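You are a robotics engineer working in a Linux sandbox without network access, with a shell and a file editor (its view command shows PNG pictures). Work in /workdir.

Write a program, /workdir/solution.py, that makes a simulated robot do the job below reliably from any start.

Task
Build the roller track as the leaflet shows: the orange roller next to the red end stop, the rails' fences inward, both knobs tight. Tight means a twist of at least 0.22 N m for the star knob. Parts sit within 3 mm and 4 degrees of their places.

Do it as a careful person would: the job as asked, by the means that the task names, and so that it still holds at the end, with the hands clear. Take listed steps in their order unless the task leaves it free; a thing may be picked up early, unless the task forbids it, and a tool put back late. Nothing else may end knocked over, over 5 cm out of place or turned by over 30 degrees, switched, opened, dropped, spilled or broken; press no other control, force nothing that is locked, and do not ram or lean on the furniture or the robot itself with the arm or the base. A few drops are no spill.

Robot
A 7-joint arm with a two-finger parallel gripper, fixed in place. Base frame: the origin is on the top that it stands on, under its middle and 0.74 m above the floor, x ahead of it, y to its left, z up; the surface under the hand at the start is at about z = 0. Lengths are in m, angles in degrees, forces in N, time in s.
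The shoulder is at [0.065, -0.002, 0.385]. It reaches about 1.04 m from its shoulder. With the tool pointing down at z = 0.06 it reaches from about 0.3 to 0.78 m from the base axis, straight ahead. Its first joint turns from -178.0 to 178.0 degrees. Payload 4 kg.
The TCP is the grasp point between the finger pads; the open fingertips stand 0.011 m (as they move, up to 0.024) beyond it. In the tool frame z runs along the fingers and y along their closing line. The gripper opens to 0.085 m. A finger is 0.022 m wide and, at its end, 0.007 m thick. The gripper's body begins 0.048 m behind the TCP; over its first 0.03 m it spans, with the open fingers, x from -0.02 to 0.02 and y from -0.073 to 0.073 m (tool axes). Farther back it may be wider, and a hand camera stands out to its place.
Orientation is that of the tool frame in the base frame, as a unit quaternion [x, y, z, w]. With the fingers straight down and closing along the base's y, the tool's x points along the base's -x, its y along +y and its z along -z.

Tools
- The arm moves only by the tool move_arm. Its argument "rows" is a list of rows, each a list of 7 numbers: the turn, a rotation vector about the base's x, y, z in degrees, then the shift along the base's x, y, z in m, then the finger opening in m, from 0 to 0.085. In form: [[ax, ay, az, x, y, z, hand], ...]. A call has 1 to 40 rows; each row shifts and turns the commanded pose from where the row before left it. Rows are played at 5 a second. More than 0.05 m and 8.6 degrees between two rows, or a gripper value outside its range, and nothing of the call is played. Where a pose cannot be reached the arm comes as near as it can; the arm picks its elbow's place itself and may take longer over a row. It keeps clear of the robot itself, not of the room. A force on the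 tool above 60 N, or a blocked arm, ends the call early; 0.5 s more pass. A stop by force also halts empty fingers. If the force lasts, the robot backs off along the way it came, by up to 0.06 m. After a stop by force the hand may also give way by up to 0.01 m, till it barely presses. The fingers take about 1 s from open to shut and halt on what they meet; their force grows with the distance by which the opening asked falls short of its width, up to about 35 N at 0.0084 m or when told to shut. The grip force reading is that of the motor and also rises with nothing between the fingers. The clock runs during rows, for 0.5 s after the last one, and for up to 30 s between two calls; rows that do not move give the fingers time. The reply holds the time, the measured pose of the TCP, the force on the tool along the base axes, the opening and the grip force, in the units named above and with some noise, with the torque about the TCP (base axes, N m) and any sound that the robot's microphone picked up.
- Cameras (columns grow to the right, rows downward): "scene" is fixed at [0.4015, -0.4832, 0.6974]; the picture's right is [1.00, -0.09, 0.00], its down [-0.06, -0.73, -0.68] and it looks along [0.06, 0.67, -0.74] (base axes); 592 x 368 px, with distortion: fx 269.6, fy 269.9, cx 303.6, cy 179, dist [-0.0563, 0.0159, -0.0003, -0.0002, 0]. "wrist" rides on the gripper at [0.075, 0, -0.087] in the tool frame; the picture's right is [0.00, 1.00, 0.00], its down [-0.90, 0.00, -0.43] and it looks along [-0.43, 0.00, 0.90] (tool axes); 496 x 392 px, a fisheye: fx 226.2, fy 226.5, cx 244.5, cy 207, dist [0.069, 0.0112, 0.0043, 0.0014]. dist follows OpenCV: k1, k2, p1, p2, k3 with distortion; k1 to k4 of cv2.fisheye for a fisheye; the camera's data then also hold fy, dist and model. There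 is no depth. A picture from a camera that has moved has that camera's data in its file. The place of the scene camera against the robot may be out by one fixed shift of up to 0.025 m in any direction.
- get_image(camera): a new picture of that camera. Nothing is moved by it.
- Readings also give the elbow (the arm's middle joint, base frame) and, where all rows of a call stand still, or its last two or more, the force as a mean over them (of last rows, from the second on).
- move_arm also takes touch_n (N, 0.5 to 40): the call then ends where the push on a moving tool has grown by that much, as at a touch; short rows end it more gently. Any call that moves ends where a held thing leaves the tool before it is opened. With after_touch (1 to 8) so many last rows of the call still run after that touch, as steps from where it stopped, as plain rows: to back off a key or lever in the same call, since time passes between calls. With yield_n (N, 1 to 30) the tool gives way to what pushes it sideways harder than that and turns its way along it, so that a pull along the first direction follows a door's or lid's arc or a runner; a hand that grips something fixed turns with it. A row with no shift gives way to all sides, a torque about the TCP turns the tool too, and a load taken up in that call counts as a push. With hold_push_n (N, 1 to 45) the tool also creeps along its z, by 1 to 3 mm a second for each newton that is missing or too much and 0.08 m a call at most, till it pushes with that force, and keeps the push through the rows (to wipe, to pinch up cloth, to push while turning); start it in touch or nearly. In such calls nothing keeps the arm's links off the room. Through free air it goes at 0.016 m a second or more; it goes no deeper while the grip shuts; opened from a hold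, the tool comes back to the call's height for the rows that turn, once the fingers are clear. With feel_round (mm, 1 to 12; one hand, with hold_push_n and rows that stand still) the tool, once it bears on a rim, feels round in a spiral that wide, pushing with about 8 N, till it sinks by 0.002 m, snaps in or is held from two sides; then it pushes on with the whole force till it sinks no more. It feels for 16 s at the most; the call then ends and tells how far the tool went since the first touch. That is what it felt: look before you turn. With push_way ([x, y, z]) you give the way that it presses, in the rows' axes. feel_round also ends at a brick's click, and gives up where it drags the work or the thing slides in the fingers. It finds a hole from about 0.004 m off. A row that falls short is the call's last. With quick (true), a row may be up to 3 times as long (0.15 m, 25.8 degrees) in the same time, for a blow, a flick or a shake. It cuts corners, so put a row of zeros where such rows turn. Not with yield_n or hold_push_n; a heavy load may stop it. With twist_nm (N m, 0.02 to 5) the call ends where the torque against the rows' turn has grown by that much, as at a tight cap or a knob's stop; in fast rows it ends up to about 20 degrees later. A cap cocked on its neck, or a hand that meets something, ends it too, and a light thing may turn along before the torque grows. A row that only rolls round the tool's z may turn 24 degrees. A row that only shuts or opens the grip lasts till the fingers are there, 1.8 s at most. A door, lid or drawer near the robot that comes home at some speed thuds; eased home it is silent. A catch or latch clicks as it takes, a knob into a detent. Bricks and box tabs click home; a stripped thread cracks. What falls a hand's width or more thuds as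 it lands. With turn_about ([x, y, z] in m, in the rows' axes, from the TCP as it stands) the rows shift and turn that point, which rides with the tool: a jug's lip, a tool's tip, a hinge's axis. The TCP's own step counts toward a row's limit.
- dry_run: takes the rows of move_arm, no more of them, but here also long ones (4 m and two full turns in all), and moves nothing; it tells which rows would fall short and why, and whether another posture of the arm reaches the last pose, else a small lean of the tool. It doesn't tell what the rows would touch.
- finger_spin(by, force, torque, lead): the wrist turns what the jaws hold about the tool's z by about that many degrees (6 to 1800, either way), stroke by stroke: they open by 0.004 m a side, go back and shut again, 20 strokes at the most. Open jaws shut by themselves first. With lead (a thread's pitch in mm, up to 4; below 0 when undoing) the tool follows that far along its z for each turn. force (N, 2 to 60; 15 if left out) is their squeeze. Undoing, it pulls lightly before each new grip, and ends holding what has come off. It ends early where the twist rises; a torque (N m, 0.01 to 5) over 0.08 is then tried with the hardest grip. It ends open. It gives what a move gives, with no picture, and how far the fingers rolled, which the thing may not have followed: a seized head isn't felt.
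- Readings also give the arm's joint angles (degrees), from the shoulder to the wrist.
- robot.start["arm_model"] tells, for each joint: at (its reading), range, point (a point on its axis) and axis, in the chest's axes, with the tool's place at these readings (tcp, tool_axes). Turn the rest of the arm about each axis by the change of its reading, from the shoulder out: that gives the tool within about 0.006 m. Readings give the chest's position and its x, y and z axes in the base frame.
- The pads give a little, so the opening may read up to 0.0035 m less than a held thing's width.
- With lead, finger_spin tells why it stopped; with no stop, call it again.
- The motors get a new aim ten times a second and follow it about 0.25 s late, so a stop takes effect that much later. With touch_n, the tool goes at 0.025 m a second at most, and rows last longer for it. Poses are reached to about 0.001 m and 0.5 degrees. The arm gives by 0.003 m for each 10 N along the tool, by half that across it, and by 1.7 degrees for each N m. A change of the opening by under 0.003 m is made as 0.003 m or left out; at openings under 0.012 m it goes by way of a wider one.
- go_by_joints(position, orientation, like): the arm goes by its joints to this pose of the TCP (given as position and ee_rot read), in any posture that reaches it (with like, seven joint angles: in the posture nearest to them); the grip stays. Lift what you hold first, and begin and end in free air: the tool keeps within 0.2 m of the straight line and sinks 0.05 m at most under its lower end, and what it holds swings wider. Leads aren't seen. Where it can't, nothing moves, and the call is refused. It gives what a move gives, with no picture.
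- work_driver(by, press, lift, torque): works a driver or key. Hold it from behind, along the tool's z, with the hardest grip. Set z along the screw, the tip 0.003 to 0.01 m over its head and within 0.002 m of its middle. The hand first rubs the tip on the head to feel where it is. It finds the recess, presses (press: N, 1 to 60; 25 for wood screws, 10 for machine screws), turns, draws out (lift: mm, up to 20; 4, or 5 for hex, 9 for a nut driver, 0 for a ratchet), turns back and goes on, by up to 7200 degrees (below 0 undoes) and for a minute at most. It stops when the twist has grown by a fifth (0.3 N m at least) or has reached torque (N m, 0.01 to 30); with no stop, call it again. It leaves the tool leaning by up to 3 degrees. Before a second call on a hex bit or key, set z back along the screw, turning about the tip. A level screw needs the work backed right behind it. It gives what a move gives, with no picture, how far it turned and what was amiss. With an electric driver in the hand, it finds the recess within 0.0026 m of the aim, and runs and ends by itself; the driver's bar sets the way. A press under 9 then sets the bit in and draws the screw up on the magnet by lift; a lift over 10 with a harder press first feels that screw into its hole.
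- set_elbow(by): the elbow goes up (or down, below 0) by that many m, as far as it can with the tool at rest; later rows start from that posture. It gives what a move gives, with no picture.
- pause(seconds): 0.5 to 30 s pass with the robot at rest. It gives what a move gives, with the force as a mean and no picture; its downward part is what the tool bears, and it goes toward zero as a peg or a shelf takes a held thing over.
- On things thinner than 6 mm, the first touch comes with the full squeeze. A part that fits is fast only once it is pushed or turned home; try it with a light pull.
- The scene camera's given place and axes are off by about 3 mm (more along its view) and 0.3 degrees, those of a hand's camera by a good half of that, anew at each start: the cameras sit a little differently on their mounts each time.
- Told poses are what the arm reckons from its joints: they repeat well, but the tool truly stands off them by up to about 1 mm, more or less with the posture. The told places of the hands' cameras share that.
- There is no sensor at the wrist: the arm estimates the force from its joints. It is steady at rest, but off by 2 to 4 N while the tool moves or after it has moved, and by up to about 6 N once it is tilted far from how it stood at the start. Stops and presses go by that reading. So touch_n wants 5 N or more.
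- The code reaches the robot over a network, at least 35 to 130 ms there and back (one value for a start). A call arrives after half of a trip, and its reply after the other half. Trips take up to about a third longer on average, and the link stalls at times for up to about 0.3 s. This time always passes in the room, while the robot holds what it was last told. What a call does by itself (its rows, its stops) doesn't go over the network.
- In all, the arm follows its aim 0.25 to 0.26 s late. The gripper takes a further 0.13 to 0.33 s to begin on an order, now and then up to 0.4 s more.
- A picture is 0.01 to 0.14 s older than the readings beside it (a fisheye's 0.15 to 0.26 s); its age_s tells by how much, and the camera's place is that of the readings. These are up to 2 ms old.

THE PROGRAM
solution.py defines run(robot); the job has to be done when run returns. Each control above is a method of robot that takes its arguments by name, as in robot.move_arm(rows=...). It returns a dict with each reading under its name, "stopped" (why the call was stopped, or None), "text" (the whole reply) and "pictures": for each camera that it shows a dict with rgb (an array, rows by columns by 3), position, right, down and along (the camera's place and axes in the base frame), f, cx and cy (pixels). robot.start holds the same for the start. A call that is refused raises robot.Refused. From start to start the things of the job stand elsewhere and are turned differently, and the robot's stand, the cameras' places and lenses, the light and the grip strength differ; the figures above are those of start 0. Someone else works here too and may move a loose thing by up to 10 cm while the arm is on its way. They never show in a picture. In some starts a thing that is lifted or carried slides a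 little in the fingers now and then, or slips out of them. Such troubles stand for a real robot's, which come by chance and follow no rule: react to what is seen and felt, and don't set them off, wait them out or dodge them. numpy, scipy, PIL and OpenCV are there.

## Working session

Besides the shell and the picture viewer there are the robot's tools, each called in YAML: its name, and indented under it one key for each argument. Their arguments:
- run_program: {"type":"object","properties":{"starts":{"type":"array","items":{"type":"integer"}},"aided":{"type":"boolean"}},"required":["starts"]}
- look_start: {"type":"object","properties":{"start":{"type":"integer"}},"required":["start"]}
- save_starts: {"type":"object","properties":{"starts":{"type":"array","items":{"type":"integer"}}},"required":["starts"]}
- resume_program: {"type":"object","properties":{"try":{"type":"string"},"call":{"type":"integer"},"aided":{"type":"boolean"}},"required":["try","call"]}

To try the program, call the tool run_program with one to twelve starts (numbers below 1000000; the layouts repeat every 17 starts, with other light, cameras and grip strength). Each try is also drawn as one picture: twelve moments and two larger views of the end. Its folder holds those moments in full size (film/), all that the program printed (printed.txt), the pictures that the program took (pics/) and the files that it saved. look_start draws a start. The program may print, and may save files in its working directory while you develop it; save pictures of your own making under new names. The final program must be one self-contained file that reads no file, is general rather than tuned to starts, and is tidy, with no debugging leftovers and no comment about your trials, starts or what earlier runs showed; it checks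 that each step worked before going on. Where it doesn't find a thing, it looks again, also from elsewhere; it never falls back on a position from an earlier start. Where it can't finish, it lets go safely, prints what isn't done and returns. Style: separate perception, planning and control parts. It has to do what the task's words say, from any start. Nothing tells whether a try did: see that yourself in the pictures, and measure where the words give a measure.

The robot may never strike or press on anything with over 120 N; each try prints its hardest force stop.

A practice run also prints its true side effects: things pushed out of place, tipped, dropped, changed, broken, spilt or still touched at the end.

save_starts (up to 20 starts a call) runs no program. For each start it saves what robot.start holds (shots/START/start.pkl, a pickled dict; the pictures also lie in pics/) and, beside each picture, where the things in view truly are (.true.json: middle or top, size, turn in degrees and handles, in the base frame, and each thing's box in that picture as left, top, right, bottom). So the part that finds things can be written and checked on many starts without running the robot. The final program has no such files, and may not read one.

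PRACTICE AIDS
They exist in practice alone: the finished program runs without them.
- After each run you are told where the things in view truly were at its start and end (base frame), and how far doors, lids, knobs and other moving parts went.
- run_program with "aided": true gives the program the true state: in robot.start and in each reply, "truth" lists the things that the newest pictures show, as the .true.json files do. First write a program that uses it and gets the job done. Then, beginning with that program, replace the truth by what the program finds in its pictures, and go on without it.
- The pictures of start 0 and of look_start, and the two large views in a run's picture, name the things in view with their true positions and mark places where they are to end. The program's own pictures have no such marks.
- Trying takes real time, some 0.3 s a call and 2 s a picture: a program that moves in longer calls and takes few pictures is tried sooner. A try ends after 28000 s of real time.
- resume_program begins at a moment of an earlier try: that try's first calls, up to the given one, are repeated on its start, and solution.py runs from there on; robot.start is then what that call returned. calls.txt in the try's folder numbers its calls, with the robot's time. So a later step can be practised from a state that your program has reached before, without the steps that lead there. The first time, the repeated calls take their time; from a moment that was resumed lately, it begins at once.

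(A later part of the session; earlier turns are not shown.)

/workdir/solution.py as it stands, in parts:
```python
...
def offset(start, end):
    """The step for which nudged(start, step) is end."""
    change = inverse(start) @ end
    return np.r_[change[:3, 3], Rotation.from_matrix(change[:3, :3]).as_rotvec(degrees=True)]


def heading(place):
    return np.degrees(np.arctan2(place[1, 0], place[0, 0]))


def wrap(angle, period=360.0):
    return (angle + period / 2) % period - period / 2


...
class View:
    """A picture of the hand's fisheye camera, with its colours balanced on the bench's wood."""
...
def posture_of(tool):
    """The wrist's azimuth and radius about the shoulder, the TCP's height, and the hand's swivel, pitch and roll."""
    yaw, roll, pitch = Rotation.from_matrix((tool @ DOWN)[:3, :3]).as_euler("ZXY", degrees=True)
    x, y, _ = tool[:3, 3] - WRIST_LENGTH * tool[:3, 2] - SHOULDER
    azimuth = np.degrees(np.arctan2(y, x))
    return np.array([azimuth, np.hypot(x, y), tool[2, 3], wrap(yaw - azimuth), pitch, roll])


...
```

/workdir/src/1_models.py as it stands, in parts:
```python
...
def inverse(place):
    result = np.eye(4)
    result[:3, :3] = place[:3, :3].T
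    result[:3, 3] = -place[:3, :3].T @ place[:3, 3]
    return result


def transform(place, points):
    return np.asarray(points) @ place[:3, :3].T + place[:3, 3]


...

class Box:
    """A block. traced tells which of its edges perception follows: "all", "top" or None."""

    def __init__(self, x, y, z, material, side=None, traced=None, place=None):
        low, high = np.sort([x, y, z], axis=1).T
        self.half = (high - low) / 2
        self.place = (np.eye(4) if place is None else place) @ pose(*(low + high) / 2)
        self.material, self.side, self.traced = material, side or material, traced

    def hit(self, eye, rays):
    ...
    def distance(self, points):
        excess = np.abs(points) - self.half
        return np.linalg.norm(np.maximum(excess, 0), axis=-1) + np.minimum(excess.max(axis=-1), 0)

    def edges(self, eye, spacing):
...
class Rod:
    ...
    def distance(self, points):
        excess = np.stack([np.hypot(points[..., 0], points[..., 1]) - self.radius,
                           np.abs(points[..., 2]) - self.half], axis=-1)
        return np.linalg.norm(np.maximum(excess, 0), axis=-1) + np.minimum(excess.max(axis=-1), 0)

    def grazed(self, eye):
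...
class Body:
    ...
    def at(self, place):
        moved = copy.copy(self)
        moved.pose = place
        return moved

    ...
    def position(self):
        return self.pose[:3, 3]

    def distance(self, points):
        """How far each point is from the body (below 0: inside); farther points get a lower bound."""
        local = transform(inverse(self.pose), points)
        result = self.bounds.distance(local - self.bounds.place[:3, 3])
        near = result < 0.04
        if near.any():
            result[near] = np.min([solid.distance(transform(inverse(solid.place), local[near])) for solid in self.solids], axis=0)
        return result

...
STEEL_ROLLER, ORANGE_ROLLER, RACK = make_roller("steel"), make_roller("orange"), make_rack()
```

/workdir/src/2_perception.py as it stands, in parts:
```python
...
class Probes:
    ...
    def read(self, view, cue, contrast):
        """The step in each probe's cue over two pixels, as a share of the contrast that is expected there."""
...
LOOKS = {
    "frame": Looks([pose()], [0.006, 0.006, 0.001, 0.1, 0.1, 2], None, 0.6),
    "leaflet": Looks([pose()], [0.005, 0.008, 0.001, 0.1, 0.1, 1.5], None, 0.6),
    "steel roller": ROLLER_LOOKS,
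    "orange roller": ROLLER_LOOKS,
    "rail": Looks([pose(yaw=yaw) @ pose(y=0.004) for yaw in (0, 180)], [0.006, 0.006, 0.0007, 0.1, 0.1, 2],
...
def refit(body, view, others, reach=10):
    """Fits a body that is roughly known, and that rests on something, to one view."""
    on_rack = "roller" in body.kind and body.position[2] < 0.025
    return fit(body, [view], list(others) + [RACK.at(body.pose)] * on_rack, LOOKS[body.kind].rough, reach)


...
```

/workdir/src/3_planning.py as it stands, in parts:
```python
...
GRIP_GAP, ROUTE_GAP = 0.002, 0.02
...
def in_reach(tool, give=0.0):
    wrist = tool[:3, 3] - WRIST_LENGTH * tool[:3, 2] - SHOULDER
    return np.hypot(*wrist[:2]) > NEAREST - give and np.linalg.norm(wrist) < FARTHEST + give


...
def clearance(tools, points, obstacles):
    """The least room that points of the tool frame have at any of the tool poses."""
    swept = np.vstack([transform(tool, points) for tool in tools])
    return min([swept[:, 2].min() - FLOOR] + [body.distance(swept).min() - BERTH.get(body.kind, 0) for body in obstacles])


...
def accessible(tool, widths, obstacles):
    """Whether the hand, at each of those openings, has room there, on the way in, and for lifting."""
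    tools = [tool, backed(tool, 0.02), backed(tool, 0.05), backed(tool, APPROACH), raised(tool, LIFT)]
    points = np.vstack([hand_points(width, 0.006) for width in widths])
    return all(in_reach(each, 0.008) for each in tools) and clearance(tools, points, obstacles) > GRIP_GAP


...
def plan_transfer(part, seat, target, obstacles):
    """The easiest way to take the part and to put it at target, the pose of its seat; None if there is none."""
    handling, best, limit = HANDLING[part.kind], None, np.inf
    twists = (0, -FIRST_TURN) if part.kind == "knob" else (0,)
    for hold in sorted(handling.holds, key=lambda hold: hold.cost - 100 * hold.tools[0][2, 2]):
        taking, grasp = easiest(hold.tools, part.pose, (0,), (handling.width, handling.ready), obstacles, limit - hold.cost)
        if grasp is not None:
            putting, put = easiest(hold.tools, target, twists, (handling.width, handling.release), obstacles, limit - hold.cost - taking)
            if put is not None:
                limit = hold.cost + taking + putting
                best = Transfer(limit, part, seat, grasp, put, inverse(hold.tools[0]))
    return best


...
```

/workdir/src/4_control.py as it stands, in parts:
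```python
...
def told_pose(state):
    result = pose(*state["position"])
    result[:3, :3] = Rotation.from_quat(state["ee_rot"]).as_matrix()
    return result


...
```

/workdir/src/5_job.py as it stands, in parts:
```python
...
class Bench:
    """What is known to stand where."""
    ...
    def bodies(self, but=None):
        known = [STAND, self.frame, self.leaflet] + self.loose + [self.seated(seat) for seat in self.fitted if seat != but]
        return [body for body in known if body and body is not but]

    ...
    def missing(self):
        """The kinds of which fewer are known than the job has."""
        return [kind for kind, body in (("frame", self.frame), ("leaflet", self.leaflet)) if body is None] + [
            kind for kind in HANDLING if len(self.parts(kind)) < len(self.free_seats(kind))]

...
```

```bash
cd /workdir; python3 - <<'E'
s=open('src/1_models.py').read()
s=s.replace('''        excess = np.abs(points) - self.half
        return np.linalg.norm(np.maximum(excess, 0), axis=-1) + np.minimum(excess.max(axis=-1), 0)
''','''        return beyond([np.abs(points[:, axis]) - self.half[axis] for axis in range(3)])
''')
s=s.replace('''        excess = np.stack([np.hypot(points[..., 0], points[..., 1]) - self.radius,
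                           np.abs(points[..., 2]) - self.half], axis=-1)
        return np.linalg.norm(np.maximum(excess, 0), axis=-1) + np.minimum(excess.max(axis=-1), 0)
''','''        return beyond([np.hypot(points[:, 0], points[:, 1]) - self.radius, np.abs(points[:, 2]) - self.half])
''')
s=s.replace('''class Box:
    """A block.''','''def beyond(excesses):
    """The distance from a solid (below 0: inside), given how far points are past its faces in each direction."""
    return np.sqrt(sum(np.maximum(excess, 0) ** 2 for excess in excesses)) + np.minimum(np.max(excesses, axis=0), 0)


class Box:
    """A block.''')
s=s.replace("near = result < 0.04","near = result < 0.035")
s=s.replace('''            result[near] = np.min([solid.distance(transform(inverse(solid.place), local[near])) for solid in self.solids], axis=0)''','''            local = local[near]
            result[near] = np.min([solid.distance(transform(inverse(solid.place), local)) for solid in self.solids], axis=0)''')
open('src/1_models.py','w').write(s)
s=open('src/3_planning.py').read()
s=s.replace("hold.cost - 100 * hold.tools[0][2, 2]","hold.cost + 100 * hold.tools[0][2, 2]")
s=s.replace('''    return all(in_reach(each, 0.008) for each in tools) and clearance(tools, points, obstacles) > GRIP_GAP''','''    return all(in_reach(each, 0.008) for each in tools) and all(clearance([each], points, obstacles) > GRIP_GAP for each in tools)''')
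s=s.replace('''    swept = np.vstack([transform(tool, points) for tool in tools])
''','''    swept = np.vstack([transform(tool, points) for tool in tools])
''')
open('src/3_planning.py','w').write(s)
E
python3 dev/p1.py 0 8 9 10 11 12 13 14 15 16
```

```text
0 2s st (r0.59 s-62 p0 r0)(r0.31 s-29 p0 r0) z0.13/0.12 | or (r0.64 s-65 p0 r0)(r0.31 s-28 p0 r-9) z0.13/0.12 | ra (r0.36 s23 p0 r0)(r0.28 s43 p0 r0) z0.13/0.16 x0.00 | ra (r0.26 s4 p6 r0)(r0.39 s-115 p6 r0) z0.15/0.16 x0.00 | kn (r0.45 s20 p0 r0)(r0.26 s30 p0 r0) z0.15/0.16 st p0 240 | kn (r0.35 s-17 p0 r0)(r0.42 s30 p0 r0) z0.17/0.16 st p0 240
8 3s st (r0.68 s-66 p0 r0)(r0.37 s-43 p0 r0) z0.13/0.12 | or (r0.70 s-67 p0 r6)(r0.37 s-42 p0 r-9) z0.13/0.12 | ra (r0.28 s-21 p0 r0)(r0.35 s32 p0 r0) z0.13/0.16 x0.00 | ra (r0.26 s14 p3 r0)(r0.45 s-128 p3 r0) z0.15/0.16 x0.00 | kn (r0.27 s17 p0 r0)(r0.34 s30 p0 r0) z0.15/0.16 st p0 240 | kn (r0.35 s-3 p0 r0)(r0.48 s30 p0 r0) z0.17/0.16 st p0 240
9 3s st (r0.55 s-60 p0 r0)(r0.29 s-20 p0 r0) z0.13/0.12 | or (r0.60 s-63 p0 r0)(r0.29 s-19 p0 r-9) z0.13/0.12 | ra (r0.27 s27 p3 r0)(r0.25 s48 p3 r0) z0.14/0.16 x0.00 | ra (r0.39 s17 p0 r0)(r0.38 s-113 p0 r0) z0.15/0.16 x0.00 | kn (r0.49 s-14 p6 r0)(r0.26 s26 p6 r0) z0.15/0.16 st p8 120 | kn (r0.35 s-4 p0 r0)(r0.40 s30 p0 r0) z0.17/0.16 st p0 240
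10 2s st (r0.59 s-62 p0 r0)(r0.31 s-29 p0 r0) z0.13/0.12 | or (r0.64 s-65 p0 r0)(r0.31 s-28 p0 r-9) z0.13/0.12 | ra (r0.31 s19 p0 r0)(r0.28 s43 p0 r0) z0.13/0.16 x0.00 | ra (r0.26 s11 p6 r0)(r0.39 s-115 p6 r0) z0.15/0.16 x0.00 | kn (r0.28 s28 p0 r0)(r0.26 s30 p0 r0) z0.15/0.16 st p0 240 | kn (r0.51 s-23 p0 r0)(r0.42 s30 p0 r0) z0.17/0.16 st p0 240
11 4s st (r0.50 s-57 p0 r0)(r0.27 s-10 p0 r0) z0.13/0.12 | or (r0.55 s-60 p0 r0)(r0.27 s-9 p0 r-9) z0.13/0.12 | ra (r0.48 s22 p12 r0)(r0.25 s48 p12 r0) z0.13/0.16 x0.00 | ra (r0.27 s25 p0 r0)(r0.36 s74 p0 r0) z0.15/0.16 x-0.00 | kn (r0.50 s12 p12 r0)(r0.26 s22 p12 r0) z0.15/0.16 st p18 120 | kn (r0.27 s-5 p0 r0)(r0.39 s30 p0 r0) z0.17/0.16 st p0 240
12 3s st (r0.52 s-65 p0 r0)(r0.25 s-28 p0 r-3) z0.13/0.12 | or (r0.59 s-64 p5 r0)(r0.27 s-21 p5 r-9) z0.13/0.12 | ra (r0.26 s26 p12 r0)(r0.26 s32 p12 r0) z0.13/0.19 x0.00 | ra (r0.28 s43 p0 r0)(r0.34 s-116 p0 r0) z0.15/0.16 x0.00 | kn (r0.42 s22 p12 r0)(r0.25 s22 p12 r0) z0.15/0.16 st p18 120 | kn (r0.44 s-8 p0 r0)(r0.36 s30 p0 r0) z0.17/0.16 st p0 240
13 2s st (r0.59 s-62 p0 r0)(r0.31 s-29 p0 r0) z0.13/0.12 | or (r0.64 s-65 p0 r0)(r0.31 s-28 p0 r-9) z0.13/0.12 | ra (r0.25 s19 p3 r0)(r0.29 s41 p3 r0) z0.14/0.16 x0.00 | ra (r0.27 s0 p6 r0)(r0.39 s-115 p6 r0) z0.15/0.16 x0.00 | kn (r0.30 s-13 p0 r0)(r0.26 s30 p0 r0) z0.15/0.16 st p0 240 | kn (r0.33 s-28 p0 r0)(r0.42 s30 p0 r0) z0.17/0.16 st p0 240
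14 3s st (r0.68 s-66 p0 r0)(r0.37 s-43 p0 r0) z0.13/0.12 | or (r0.70 s-67 p0 r6)(r0.37 s-42 p0 r-9) z0.13/0.12 | ra (r0.36 s-20 p0 r0)(r0.35 s32 p0 r0) z0.13/0.16 x0.00 | ra (r0.26 s-18 p3 r0)(r0.45 s-128 p3 r0) z0.15/0.16 x0.00 | kn (r0.28 s-22 p0 r0)(r0.34 s30 p0 r0) z0.15/0.16 st p0 240 | kn (r0.39 s5 p0 r0)(r0.48 s30 p0 r0) z0.17/0.16 st p0 240
15 4s st (r0.48 s-53 p0 r0)(r0.29 s-1 p0 r0) z0.13/0.12 | or (r0.52 s-56 p0 r0)(r0.29 s0 p0 r-9) z0.13/0.12 | ra (r0.40 s34 p15 r0)(r0.25 s55 p15 r0) z0.13/0.16 x0.00 | ra (r0.32 s36 p0 r0)(r0.37 s-98 p0 r0) z0.15/0.16 x0.00 | kn (r0.68 s26 p12 r0)(r0.26 s22 p12 r0) z0.15/0.16 st p18 120 | kn (r0.39 s-17 p0 r0)(r0.39 s30 p0 r0) z0.17/0.16 st p0 240
16 3s st (r0.55 s-60 p0 r0)(r0.29 s-20 p0 r0) z0.13/0.12 | or (r0.60 s-63 p0 r0)(r0.29 s-19 p0 r-9) z0.13/0.12 | ra (r0.32 s28 p3 r0)(r0.25 s48 p3 r0) z0.14/0.16 x0.00 | ra (r0.25 s17 p6 r0)(r0.40 s62 p6 r0) z0.15/0.16 x-0.00 | kn (r0.38 s-6 p6 r0)(r0.26 s26 p6 r0) z0.15/0.16 st p8 120 | kn (r0.45 s1 p0 r0)(r0.40 s30 p0 r0) z0.17/0.16 st p0 240
```

```bash
cd /workdir; cat > dev/trace.py <<'E'


# ---- development trace (not part of the final file) ----
import pickle, sys, time, traceback
_T = {'lines': [], 'views': [], 'fits': [], 'truth': [], 'n': 0, 'state': None}
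np.set_printoptions(precision=2, suppress=True, linewidth=220)
def _log(*a): _T['lines'].append(' '.join(str(x) for x in a))
def _mm(o): return np.r_[o[:3] * 1000, o[3:]]
class _Robot:
    def __init__(s, r): s.r = r; s.start = r.start; s.Refused = r.Refused
    def __getattr__(s, name):
        def call(**k):
            out = getattr(s.r, name)(**k); _T['n'] += 1
            if out.get('truth'): _T['truth'].append((_T['n'], out['truth']))
            if 'position' in out:
                _T['state'] = out; who = [f.name for f in traceback.extract_stack()[-6:-1] if f.name not in ('play', 'insist', 'run', 'build', 'fit_next')]
                extra = [l for l in out['text'].split('\n') if l.split(':')[0] not in ('time', 'position', 'ee_rot', 'force', 'mean force', 'ft_torque', 'grip_width', 'grip_force', 'joint angles', 'elbow', 'chest position', 'chest axes', "joints allow a turn about the tool's z of")]
                p = posture_of(told_pose(out))
                _log(f"#{_T['n']} {out['time']:.1f} {'.'.join(who)} {len(k.get('rows', []))}", [x for x in k if x not in ('rows', 'seconds', 'push_way')] or '', out['position'], 'y%.1f p%.1f r%.1f' % (wrap(p[0] + p[3]), p[4], p[5]), 'F', out['force'], 'T', out['ft_torque'], 'g', out['grip_width'], out['grip_force'], 'J', [int(j) for j in out['joint angles']], *extra)
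            return out
        return call
_View_init = View.__init__
def _vi(self, picture, opening, mount):
    _View_init(self, picture, opening, mount); self.number = len(_T['views']); _T['views'].append((picture, opening, tuple(mount), _T['n']))
View.__init__ = _vi
_fit = fit
def fit(body, views, others, slack, reach=10):
    r = _fit(body, views, others, slack, reach); who = [f.name for f in traceback.extract_stack()[-5:-1]]
    if body.kind != 'fingers':
        _T['fits'].append((views[0].number, body.kind, body.pose, r.body.pose, [(o.kind, o.pose) for o in others], list(slack), reach, r.support, who))
        if 'search' not in who: _log(f"    fit{len(_T['fits']) - 1} v{views[0].number} {who[-2]}.{who[-1]} {body.kind} s{r.support:.2f} n{r.seen} moved", _mm(offset(body.pose, r.body.pose)), 'at', np.round(r.body.position * 1000, 1), round(heading(r.body.pose), 1))
    return r
_stock = Bench.take_stock
def _ts(self, views):
    t = time.process_time(); _stock(self, views); _log('    stock %.1fs' % (time.process_time() - t), [(b.kind, *np.round(b.position, 3).tolist(), round(heading(b.pose))) for b in self.bodies()[1:]], 'missing', self.missing())
Bench.take_stock = _ts
_print = print
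def print(*a): _log('PRINT', *a); _print(*a)
_run = run
def run(robot):
    t = time.time()
    try: _run(_Robot(robot))
    except Exception: _log(traceback.format_exc()); raise
    finally:
        _log('real time', time.time() - t, 'cpu', time.process_time())
        open('trace.txt', 'w').write('\n'.join(_T['lines']) + '\n'); pickle.dump({k: _T[k] for k in ('views', 'fits', 'truth')}, open('trace.pkl', 'wb'))
E
cat > dev/build.sh <<'E'
cd /workdir; if [ "$1" = final ]; then cat src/[1-5]*.py > solution.py; else cat src/[1-5]*.py dev/trace.py > solution.py; fi; python3 -m py_compile solution.py && wc -l solution.py
E
sh dev/build.sh
```

```text
1469 solution.py
```

run_program:
  starts: [0]
  aided: true

```text
start 0: the program crashed; ended at 22 s after 15 calls; force stops 0; side effects: none; picture: runs/011_start0/film.png
truly, at the start (base frame, m): steel roller middle [0.33, 0.637, 0.019], turned -90.0 degrees; steel roller middle [0.33, 0.413, 0.019], turned -90.0 degrees; steel roller middle [0.33, 0.525, 0.019], turned -90.0 degrees; steel roller middle [0.33, 0.469, 0.019], turned -90.0 degrees; brake roller middle [0.33, 0.581, 0.019], turned -90.0 degrees; guide rail middle [0.282, -0.014, 0.013], turned -3.0 degrees; guide rail middle [0.39, -0.123, 0.013], turned 0.0 degrees; star knob middle [0.414, -0.284, 0.02], turned 42.0 degrees; star knob middle [0.331, -0.224, 0.02], turned -117.0 degrees; track frame middle [0.33, 0.2, 0.039], turned -90.0 degrees
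truly, at the end (base frame, m): steel roller middle [0.33, 0.637, 0.019], turned -90.0 degrees; steel roller middle [0.33, 0.413, 0.019], turned -90.0 degrees; steel roller middle [0.33, 0.525, 0.019], turned -90.0 degrees; steel roller middle [0.33, 0.469, 0.019], turned -90.0 degrees; brake roller middle [0.33, 0.581, 0.019], turned -90.0 degrees; guide rail middle [0.282, -0.014, 0.013], turned -3.0 degrees; guide rail middle [0.39, -0.123, 0.013], turned 0.0 degrees; star knob middle [0.414, -0.284, 0.02], turned 42.0 degrees; star knob middle [0.331, -0.224, 0.02], turned -117.0 degrees
Traceback (most recent call last):
  File "solution.py", line 1465, in run
    try: _run(_Robot(robot))
         ~~~~^^^^^^^^^^^^^^^
  File "solution.py", line 1420, in run
    job.build()
    ~~~~~~~~~^^
  File "solution.py", line 1411, in build
    self.insist(self.fit_next, seat.kind)
    ~~~~~~~~~~~^^^^^^^^^^^^^^^^^^^^^^^^^^
  File "solution.py", line 1398, in insist
    return step(*arguments)
  File "solution.py", line 1316, in fit_next
    self.survey()
    ~~~~~~~~~~~^^
  File "solution.py", line 1223, in survey
    self.bench.take_stock([View(picture, arm.opening, arm.mount) for picture, _ in shots])
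    ~~~~~~~~~~~~~~~~~~~~~^^^^^^^^^^^^^^^^^^^^^^^^^^^^^^^^^^^^^^^^^^^^^^^^^^^^^^^^^^^^^^^^^
  File "solution.py", line 1458, in _ts
    t = time.process_time(); _stock(self, views); _log('    stock %.1fs' % (time.process_time() - t), [(b.kind, *np.round(b.position, 3).tolist(), round(heading(b.pose))) for b in self.bodies()[1:]], 'missing', self.missing())
                             ~~~~~~^^^^^^^^^^^^^
  File "solution.py", line 1182, in take_stock
    self.loose += search(mosaic, kind, len(self.free_seats(kind)), self.bodies())
                  ~~~~~~^^^^^^^^^^^^^^^^^^^^^^^^^^^^^^^^^^^^^^^^^^^^^^^^^^^^^^^^^
  File "solution.py", line 797, in search
    best = max((refit(guess, view, known) for guess in guesses), key=lambda result: result.support)
  File "solution.py", line 797, in <genexpr>
    best = max((refit(guess, view, known) for guess in guesses), key=lambda result: result.support)
                ~~~~~^^^^^^^^^^^^^^^^^^^^
  File "solution.py", line 787, in refit
    return fit(body, [view], list(others) + [RACK.at(body.pose)] * on_rack, LOOKS[body.kind].rough, reach)
                                            ~~~~~~~~~~~~~~~~~~~~~^~~~~~~~~
TypeError: can't multiply sequence by non-int of type 'numpy.bool'
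```

```bash
cd /workdir; wc -l src/* dev/trace.py; python3 - <<'E'
s=open('src/2_perception.py').read()
s=s.replace('''    on_rack = "roller" in body.kind and body.position[2] < 0.025
    return fit(body, [view], list(others) + [RACK.at(body.pose)] * on_rack, LOOKS[body.kind].rough, reach)''','''    rack = [RACK.at(body.pose)] if "roller" in body.kind and body.position[2] < 0.025 else []
    return fit(body, [view], list(others) + rack, LOOKS[body.kind].rough, reach)''')
open('src/2_perception.py','w').write(s)
E
sh dev/build.sh
```

```text
  404 src/1_models.py
  401 src/2_perception.py
  205 src/3_planning.py
  113 src/4_control.py
  300 src/5_job.py
   46 dev/trace.py
 1469 total
1469 solution.py
```

run_program:
  starts: [0]
  aided: true

```text
start 0: the program ran to its end; ended at 453 s after 242 calls; force stops 0; side effects: none; picture: runs/012_start0/film.png
truly, at the start (base frame, m): steel roller middle [0.33, 0.637, 0.019], turned -90.0 degrees; steel roller middle [0.33, 0.413, 0.019], turned -90.0 degrees; steel roller middle [0.33, 0.525, 0.019], turned -90.0 degrees; steel roller middle [0.33, 0.469, 0.019], turned -90.0 degrees; brake roller middle [0.33, 0.581, 0.019], turned -90.0 degrees; guide rail middle [0.282, -0.014, 0.013], turned -3.0 degrees; guide rail middle [0.39, -0.123, 0.013], turned 0.0 degrees; star knob middle [0.414, -0.284, 0.02], turned 42.0 degrees; star knob middle [0.331, -0.224, 0.02], turned -117.0 degrees; track frame middle [0.33, 0.2, 0.039], turned -90.0 degrees
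truly, at the end (base frame, m): steel roller middle [0.33, 0.152, 0.038], turned -90.0 degrees; steel roller middle [0.33, 0.32, 0.038], turned -90.0 degrees; steel roller middle [0.331, 0.207, 0.038], turned -90.0 degrees; steel roller middle [0.33, 0.263, 0.038], turned -90.0 degrees; brake roller middle [0.33, 0.096, 0.038], turned -90.0 degrees; guide rail middle [0.429, 0.201, 0.059], turned -90.0 degrees; guide rail middle [0.232, 0.2, 0.059], turned 90.0 degrees; star knob middle [0.227, 0.2, 0.069], turned 22.0 degrees; star knob middle [0.331, -0.224, 0.02], turned -117.0 degrees; track frame middle [0.33, 0.2, 0.039], turned -90.0 degrees; leaflet middle [0.636, 0.245, 0.133], turned -86.0 degrees
Setback: the fingers did not shut on the knob
Setback: the fingers did not shut on the knob
Setback: the fingers did not shut on the knob
Setback: the fingers did not shut on the knob
Setback: the fingers did not shut on the knob
Stopped: the fingers did not shut on the knob
Not done: right knob not tight, left knob not fitted
```

```bash
cd /workdir; cut -c1-250 runs/012_start0/trace.txt | sed -n '1,62p'
```

```text
#1 4.2 survey.travel.follow 18  [0.1582, 0.3668, 0.3204] y74.9 p-15.0 r-0.1 F [-2.3, 2.2, -0.4] T [-0.26, -0.31, -0.17] g 0.0853 0.0 J [78, 6, 4, 119, 0, 39, 1]
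#2 5.2 survey.shoot 0  [0.1582, 0.3669, 0.3206] y74.9 p-15.0 r-0.1 F [-2.5, 2.2, -0.4] T [-0.25, -0.33, -0.18] g 0.0853 0.2 J [78, 6, 4, 119, 0, 39, 1]
#4 8.5 survey.travel.follow 13  [0.3713, 0.2185, 0.3195] y34.9 p-14.8 r0.0 F [-0.4, 0.0, -1.0] T [0.11, -0.01, 0.01] g 0.0853 0.0 J [58, 6, 26, 120, -5, 39, 5]
#5 9.6 survey.shoot 0  [0.3713, 0.2185, 0.3194] y35.0 p-14.8 r-0.1 F [-0.4, 0.2, -1.0] T [0.08, -0.01, 0.01] g 0.0853 0.1 J [58, 6, 26, 120, -5, 39, 5]
#7 12.8 survey.travel.follow 13  [0.4387, -0.0336, 0.3203] y-4.9 p-15.1 r-0.2 F [-0.5, 3.3, -0.3] T [-0.47, -0.07, -0.12] g 0.0853 0.1 J [32, 6, 42, 120, -8, 39, 9]
#8 13.9 survey.shoot 0  [0.4388, -0.0334, 0.3203] y-4.9 p-15.1 r-0.2 F [-0.6, 3.3, -0.4] T [-0.47, -0.11, -0.11] g 0.0853 0.1 J [32, 6, 42, 120, -8, 39, 9]
#10 17.1 survey.travel.follow 13  [0.3285, -0.2686, 0.3199] y-45.0 p-15.0 r0.5 F [0.4, 0.8, -1.2] T [-0.07, 0.07, 0.04] g 0.0853 0.2 J [7, 8, 60, 121, -14, 40, 16]
#11 18.2 survey.shoot 0  [0.3289, -0.2685, 0.3202] y-45.0 p-15.0 r0.5 F [0.5, 0.8, -1.2] T [-0.08, 0.07, 0.03] g 0.0853 0.0 J [7, 8, 60, 121, -14, 40, 16]
#13 21.3 survey.travel.follow 12  [0.0932, -0.3789, 0.3205] y-84.8 p-15.1 r0.1 F [0.4, 0.7, -1.6] T [-0.12, 0.09, -0.05] g 0.0853 0.2 J [-21, 12, 74, 121, -21, 42, 24]
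#14 22.3 survey.shoot 0  [0.0935, -0.3789, 0.3205] y-84.9 p-15.1 r-0.0 F [0.3, 0.7, -1.5] T [-0.12, 0.08, -0.04] g 0.0853 0.1 J [-21, 12, 74, 121, -21, 42, 24]
    stock 8.2s [('frame', 0.332, 0.2, -0.0, -90), ('leaflet', 0.541, 0.239, -0.0, 4), ('orange roller', 0.333, 0.581, 0.02, 0), ('rail', 0.391, -0.119, -0.0, 0), ('rail', 0.284, -0.011, 0.0, -3), ('knob', 0.415, -0.284, 0.0, -17), ('knob', 0.332, -0.
#16 40.0 take.travel.follow 40  [0.3315, 0.4125, 0.2079] y-0.0 p-0.1 r-0.3 F [0.3, 1.0, 1.5] T [-0.11, 0.03, 0.08] g 0.0445 0.1 J [78, 40, 36, 93, -27, 54, -33]
#17 41.0 take.travel.follow 2  [0.3313, 0.4132, 0.1322] y0.1 p-0.1 r-0.3 F [0.8, 0.7, -1.3] T [-0.05, 0.2, 0.02] g 0.0445 0.0 J [76, 47, 32, 96, -33, 45, -28]
#18 42.1 take.look.shoot 0  [0.3312, 0.413, 0.1323] y-0.0 p-0.2 r-0.2 F [0.4, 0.3, -1.3] T [0.0, 0.2, 0.01] g 0.0445 0.1 J [76, 47, 32, 97, -33, 45, -28]
    fit23 v10 confirm.refit steel roller s0.85 n130 moved [-0.78  0.25  0.24  0.    0.07  0.01] at [331.3 413.2  19.3] -0.1
#20 43.2 take.follow 2  [0.3318, 0.4137, 0.0681] y0.0 p-0.1 r0.0 F [0.1, 1.5, -0.9] T [-0.3, 0.08, 0.0] g 0.0445 0.0 J [73, 54, 27, 97, -37, 37, -25]
#21 44.2 take.look.shoot 0  [0.3313, 0.4136, 0.0683] y0.0 p-0.1 r0.1 F [0.1, 0.9, -1.6] T [-0.19, 0.08, -0.02] g 0.0445 0.0 J [73, 54, 27, 97, -37, 37, -25]
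    fit24 v11 confirm.refit steel roller s0.87 n122 moved [-0.14  0.19 -0.15  0.    0.07  0.05] at [331.1 413.4  19.1] -0.0
#23 46.4 take.feel_to 1 ['touch_n'] [0.3304, 0.4137, 0.0321] y0.1 p-0.1 r-0.0 F [-1.6, 1.6, -1.4] T [-0.21, -0.19, 0.0] g 0.0445 0.1 J [72, 58, 25, 97, -40, 33, -23]
#24 47.8 take.grip.set_opening 1  [0.3304, 0.4136, 0.0323] y0.0 p-0.1 r0.1 F [-1.8, 2.5, -1.2] T [-0.26, -0.33, 0.02] g 0.0296 35.0 J [72, 58, 25, 97, -40, 33, -23]
#25 48.8 take.follow 2  [0.33, 0.4134, 0.0778] y0.0 p-0.1 r0.0 F [-0.1, 1.3, -3.9] T [-0.23, 0.03, -0.06] g 0.0296 34.9 J [74, 53, 28, 97, -37, 38, -25]
#26 50.6 put.aim.travel.follow 6  [0.3327, 0.32, 0.091] y-0.3 p0.2 r0.1 F [0.6, 0.7, -1.5] T [-0.03, 0.14, 0.03] g 0.0296 34.4 J [66, 46, 25, 112, -38, 30, -13]
#27 51.6 put.aim.look.shoot 0  [0.3325, 0.3201, 0.0911] y-0.3 p0.3 r0.1 F [0.4, 0.6, -1.7] T [-0.01, 0.12, 0.03] g 0.0296 34.7 J [66, 46, 25, 112, -38, 30, -13]
    fit25 v12 aim.locate_frame frame s0.82 n327 moved [ 0.23 -0.21  0.25  0.08 -0.08  0.17] at [331.4 200.2   0.1] -90.0
    fit26 v12 put.aim steel roller s0.91 n102 moved [ 0.5   0.1   0.63 -0.    0.17 -0.04] at [333.4 320.1  78. ] -0.4
#29 52.8 put.lay_roller.follow 1  [0.3308, 0.3201, 0.0687] y0.1 p-0.2 r-0.1 F [0.1, -0.2, -2.4] T [-0.04, -0.03, 0.04] g 0.0296 35.0 J [65, 48, 23, 113, -40, 26, -12]
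#30 54.2 put.lay_roller.feel_to 1 ['touch_n'] [0.3303, 0.3204, 0.0514] y0.1 p-0.2 r-0.1 F [0.5, 0.7, -2.4] T [-0.14, -0.03, 0.04] g 0.0296 34.8 J [64, 50, 20, 112, -41, 24, -11]
#31 55.3 put.set_opening 1  [0.3304, 0.3206, 0.0501] y-0.2 p-0.2 r-0.1 F [0.2, 1.3, -1.4] T [-0.18, 0.08, 0.02] g 0.0395 0.1 J [64, 50, 20, 112, -42, 23, -11]
#32 56.3 put.follow 2  [0.33, 0.3212, 0.121] y-0.2 p-0.3 r0.1 F [0.2, -0.2, 0.5] T [-0.03, 0.02, -0.11] g 0.0395 0.1 J [69, 42, 28, 112, -35, 33, -17]
#33 57.4 put.inspect.look.shoot 0  [0.3299, 0.3209, 0.1199] y-0.2 p-0.2 r-0.1 F [-0.2, -0.1, -0.5] T [-0.06, -0.02, -0.07] g 0.0395 0.0 J [69, 42, 28, 112, -35, 33, -17]
    fit27 v13 inspect.locate_frame frame s0.83 n486 moved [-0.19 -0.06  0.13 -0.07 -0.   -0.03] at [331.3 200.4   0.2] -90.0
    fit28 v13 put.inspect steel roller s0.65 n170 moved [-0.39  0.51 -2.16 -0.    2.16 -0.26] at [330.9 320.9  36.2] -0.2
#35 59.7 take.travel.follow 7  [0.331, 0.4689, 0.1329] y-0.1 p-0.2 r-0.2 F [0.3, 1.5, -0.9] T [-0.26, -0.01, 0.04] g 0.0437 0.0 J [78, 52, 33, 86, -32, 51, -35]
#36 60.8 take.look.shoot 0  [0.331, 0.4687, 0.1331] y-0.2 p-0.2 r-0.1 F [0.3, 1.3, -1.0] T [-0.24, 0.0, 0.04] g 0.0437 0.0 J [78, 52, 33, 86, -33, 51, -34]
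    fit29 v14 confirm.refit steel roller s0.85 n130 moved [ 0.8  -0.44  0.05  0.   -0.08  0.18] at [331.3 469.3  19.3] 180.0
#38 61.9 take.follow 2  [0.3322, 0.4697, 0.0683] y-0.1 p0.1 r0.1 F [0.8, 1.5, -1.6] T [-0.21, 0.11, 0.02] g 0.0437 0.1 J [76, 58, 29, 86, -36, 44, -32]
#39 63.0 take.look.shoot 0  [0.3319, 0.4694, 0.0683] y-0.1 p0.1 r0.1 F [0.9, 1.7, -1.3] T [-0.24, 0.14, 0.01] g 0.0437 0.0 J [76, 58, 28, 86, -36, 44, -32]
    fit30 v15 confirm.refit steel roller s0.88 n122 moved [ 0.24 -0.3   0.05 -0.   -0.07  0.07] at [331.  469.6  19.3] -180.0
#41 65.1 take.feel_to 1 ['touch_n'] [0.3311, 0.4702, 0.0329] y-0.1 p0.1 r0.1 F [0.5, 1.4, -1.3] T [-0.22, 0.05, 0.13] g 0.0437 0.1 J [75, 61, 27, 86, -38, 41, -30]
#42 66.5 take.grip.set_opening 1  [0.331, 0.4697, 0.0328] y-0.1 p0.1 r0.1 F [0.7, 0.2, -0.1] T [-0.28, 0.22, 0.15] g 0.0296 34.5 J [75, 61, 27, 86, -38, 41, -30]
#43 67.5 take.follow 2  [0.3306, 0.469, 0.0772] y-0.1 p0.2 r0.1 F [-0.3, 1.2, -3.2] T [-0.23, -0.04, 0.06] g 0.0296 34.7 J [76, 57, 29, 87, -36, 45, -32]
#44 69.9 put.aim.travel.follow 9  [0.3317, 0.2651, 0.0918] y0.1 p0.0 r-0.2 F [-0.8, -0.4, -2.2] T [0.05, -0.11, 0.03] g 0.0296 35.0 J [60, 43, 22, 120, -39, 24, -6]
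#45 70.9 put.aim.look.shoot 0  [0.3319, 0.2652, 0.0922] y0.1 p0.0 r-0.2 F [-0.8, -0.5, -2.0] T [0.06, -0.11, 0.03] g 0.0296 34.4 J [60, 43, 22, 120, -39, 23, -6]
    fit31 v16 aim.locate_frame frame s0.75 n369 moved [ 0.26  0.25 -0.39  0.02 -0.03  0.05] at [331.6 200.1  -0.2] -90.0
    fit32 v16 put.aim steel roller s0.72 n116 moved [-0.26 -0.16 -0.94 -0.    0.8  -0.09] at [331.9 265.   77.6] 0.0
#47 72.0 put.lay_roller.follow 1  [0.3307, 0.2644, 0.0701] y0.1 p-0.9 r-0.3 F [-0.5, -0.5, -2.2] T [0.07, -0.01, 0.05] g 0.0296 34.4 J [58, 45, 18, 121, -41, 18, -4]
#48 73.4 put.lay_roller.feel_to 1 ['touch_n'] [0.331, 0.2641, 0.052] y0.1 p-0.5 r0.2 F [-0.9, 2.3, 0.5] T [-0.34, 0.32, 0.02] g 0.0296 35.2 J [54, 48, 14, 120, -43, 15, -2]
#49 74.6 put.set_opening 1  [0.3318, 0.2638, 0.0509] y0.1 p-0.6 r0.1 F [-0.2, 0.9, -0.4] T [-0.13, -0.04, 0.06] g 0.0395 0.1 J [54, 48, 14, 120, -43, 15, -2]
#50 75.5 put.follow 2  [0.3307, 0.2643, 0.1217] y0.0 p-0.6 r0.3 F [0.5, 1.5, -1.4] T [-0.29, 0.09, -0.05] g 0.0395 0.0 J [63, 39, 27, 121, -37, 27, -7]
#51 76.6 put.inspect.look.shoot 0  [0.3309, 0.2639, 0.1214] y0.1 p-0.6 r0.1 F [0.5, 1.4, -1.2] T [-0.27, 0.05, -0.07] g 0.0395 0.0 J [63, 39, 27, 120, -37, 27, -7]
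    fit33 v17 inspect.locate_frame frame s0.82 n469 moved [-0.07 -0.02  0.2   0.02 -0.03 -0.02] at [331.6 200.2   0. ] -90.0
    fit34 v17 put.inspect steel roller s0.64 n169 moved [ 0.46  0.47 -0.56 -0.    1.46  0.3 ] at [331.5 264.5  36.8] 0.4
#53 79.9 take.travel.follow 10  [0.3312, 0.5253, 0.1319] y-0.3 p-0.1 r-0.2 F [-0.1, 1.8, 0.2] T [-0.28, 0.01, -0.04] g 0.0437 0.0 J [79, 57, 34, 73, -33, 58, -40]
#54 80.9 take.look.shoot 0  [0.3315, 0.5249, 0.1321] y-0.3 p-0.1 r-0.1 F [0.1, 1.6, 0.2] T [-0.25, 0.04, -0.05] g 0.0437 0.0 J [79, 57, 34, 74, -33, 58, -40]
    fit35 v18 confirm.refit steel roller s0.88 n130 moved [-1.01  0.5   0.21  0.    0.07  0.39] at [331.3 525.4  19.2] 0.0
#56 82.0 take.follow 2  [0.3314, 0.5252, 0.0686] y0.1 p-0.2 r-0.0 F [-0.5, 0.9, 0.3] T [-0.2, -0.1, 0.01] g 0.0439 0.1 J [78, 62, 31, 74, -36, 52, -38]
#57 83.1 take.look.shoot 0  [0.3318, 0.525, 0.0683] y0.1 p-0.2 r-0.0 F [-0.5, 1.2, -0.6] T [-0.25, -0.09, 0.09] g 0.0437 0.0 J [78, 62, 31, 74, -36, 52, -38]
    fit36 v19 confirm.refit steel roller s0.89 n122 moved [-0.35 -0.03  0.18  0.    0.11  0.02] at [331.  525.3  19.4] 0.0
#59 85.3 take.feel_to 1 ['touch_n'] [0.3301, 0.5252, 0.0328] y0.1 p-0.2 r-0.0 F [-0.8, 1.2, -1.5] T [-0.21, -0.07, 0.0] g 0.0437 0.0 J [77, 66, 29, 74, -37, 48, -38]
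#60 87.1 take.grip.set_opening 1  [0.3305, 0.5257, 0.0331] y0.1 p0.2 r0.1 F [-0.9, 0.1, -0.3] T [-0.17, 0.03, -0.03] g 0.0296 34.8 J [77, 66, 29, 74, -37, 49, -37]
#61 88.1 take.follow 2  [0.3299, 0.5253, 0.0783] y0.2 p0.3 r0.0 F [-1.8, 1.3, -3.5] T [-0.18, -0.28, -0.06] g 0.0296 35.4 J [78, 61, 30, 74, -34, 52, -39]
#62 91.1 put.aim.travel.follow 12  [0.3321, 0.2092, 0.091] y-0.2 p-0.3 r-0.2 F [-0.6, 0.2, -2.6] T [0.04, -0.02, 0.09] g 0.0296 35.2 J [50, 40, 18, 127, -41, 17, 3]
```

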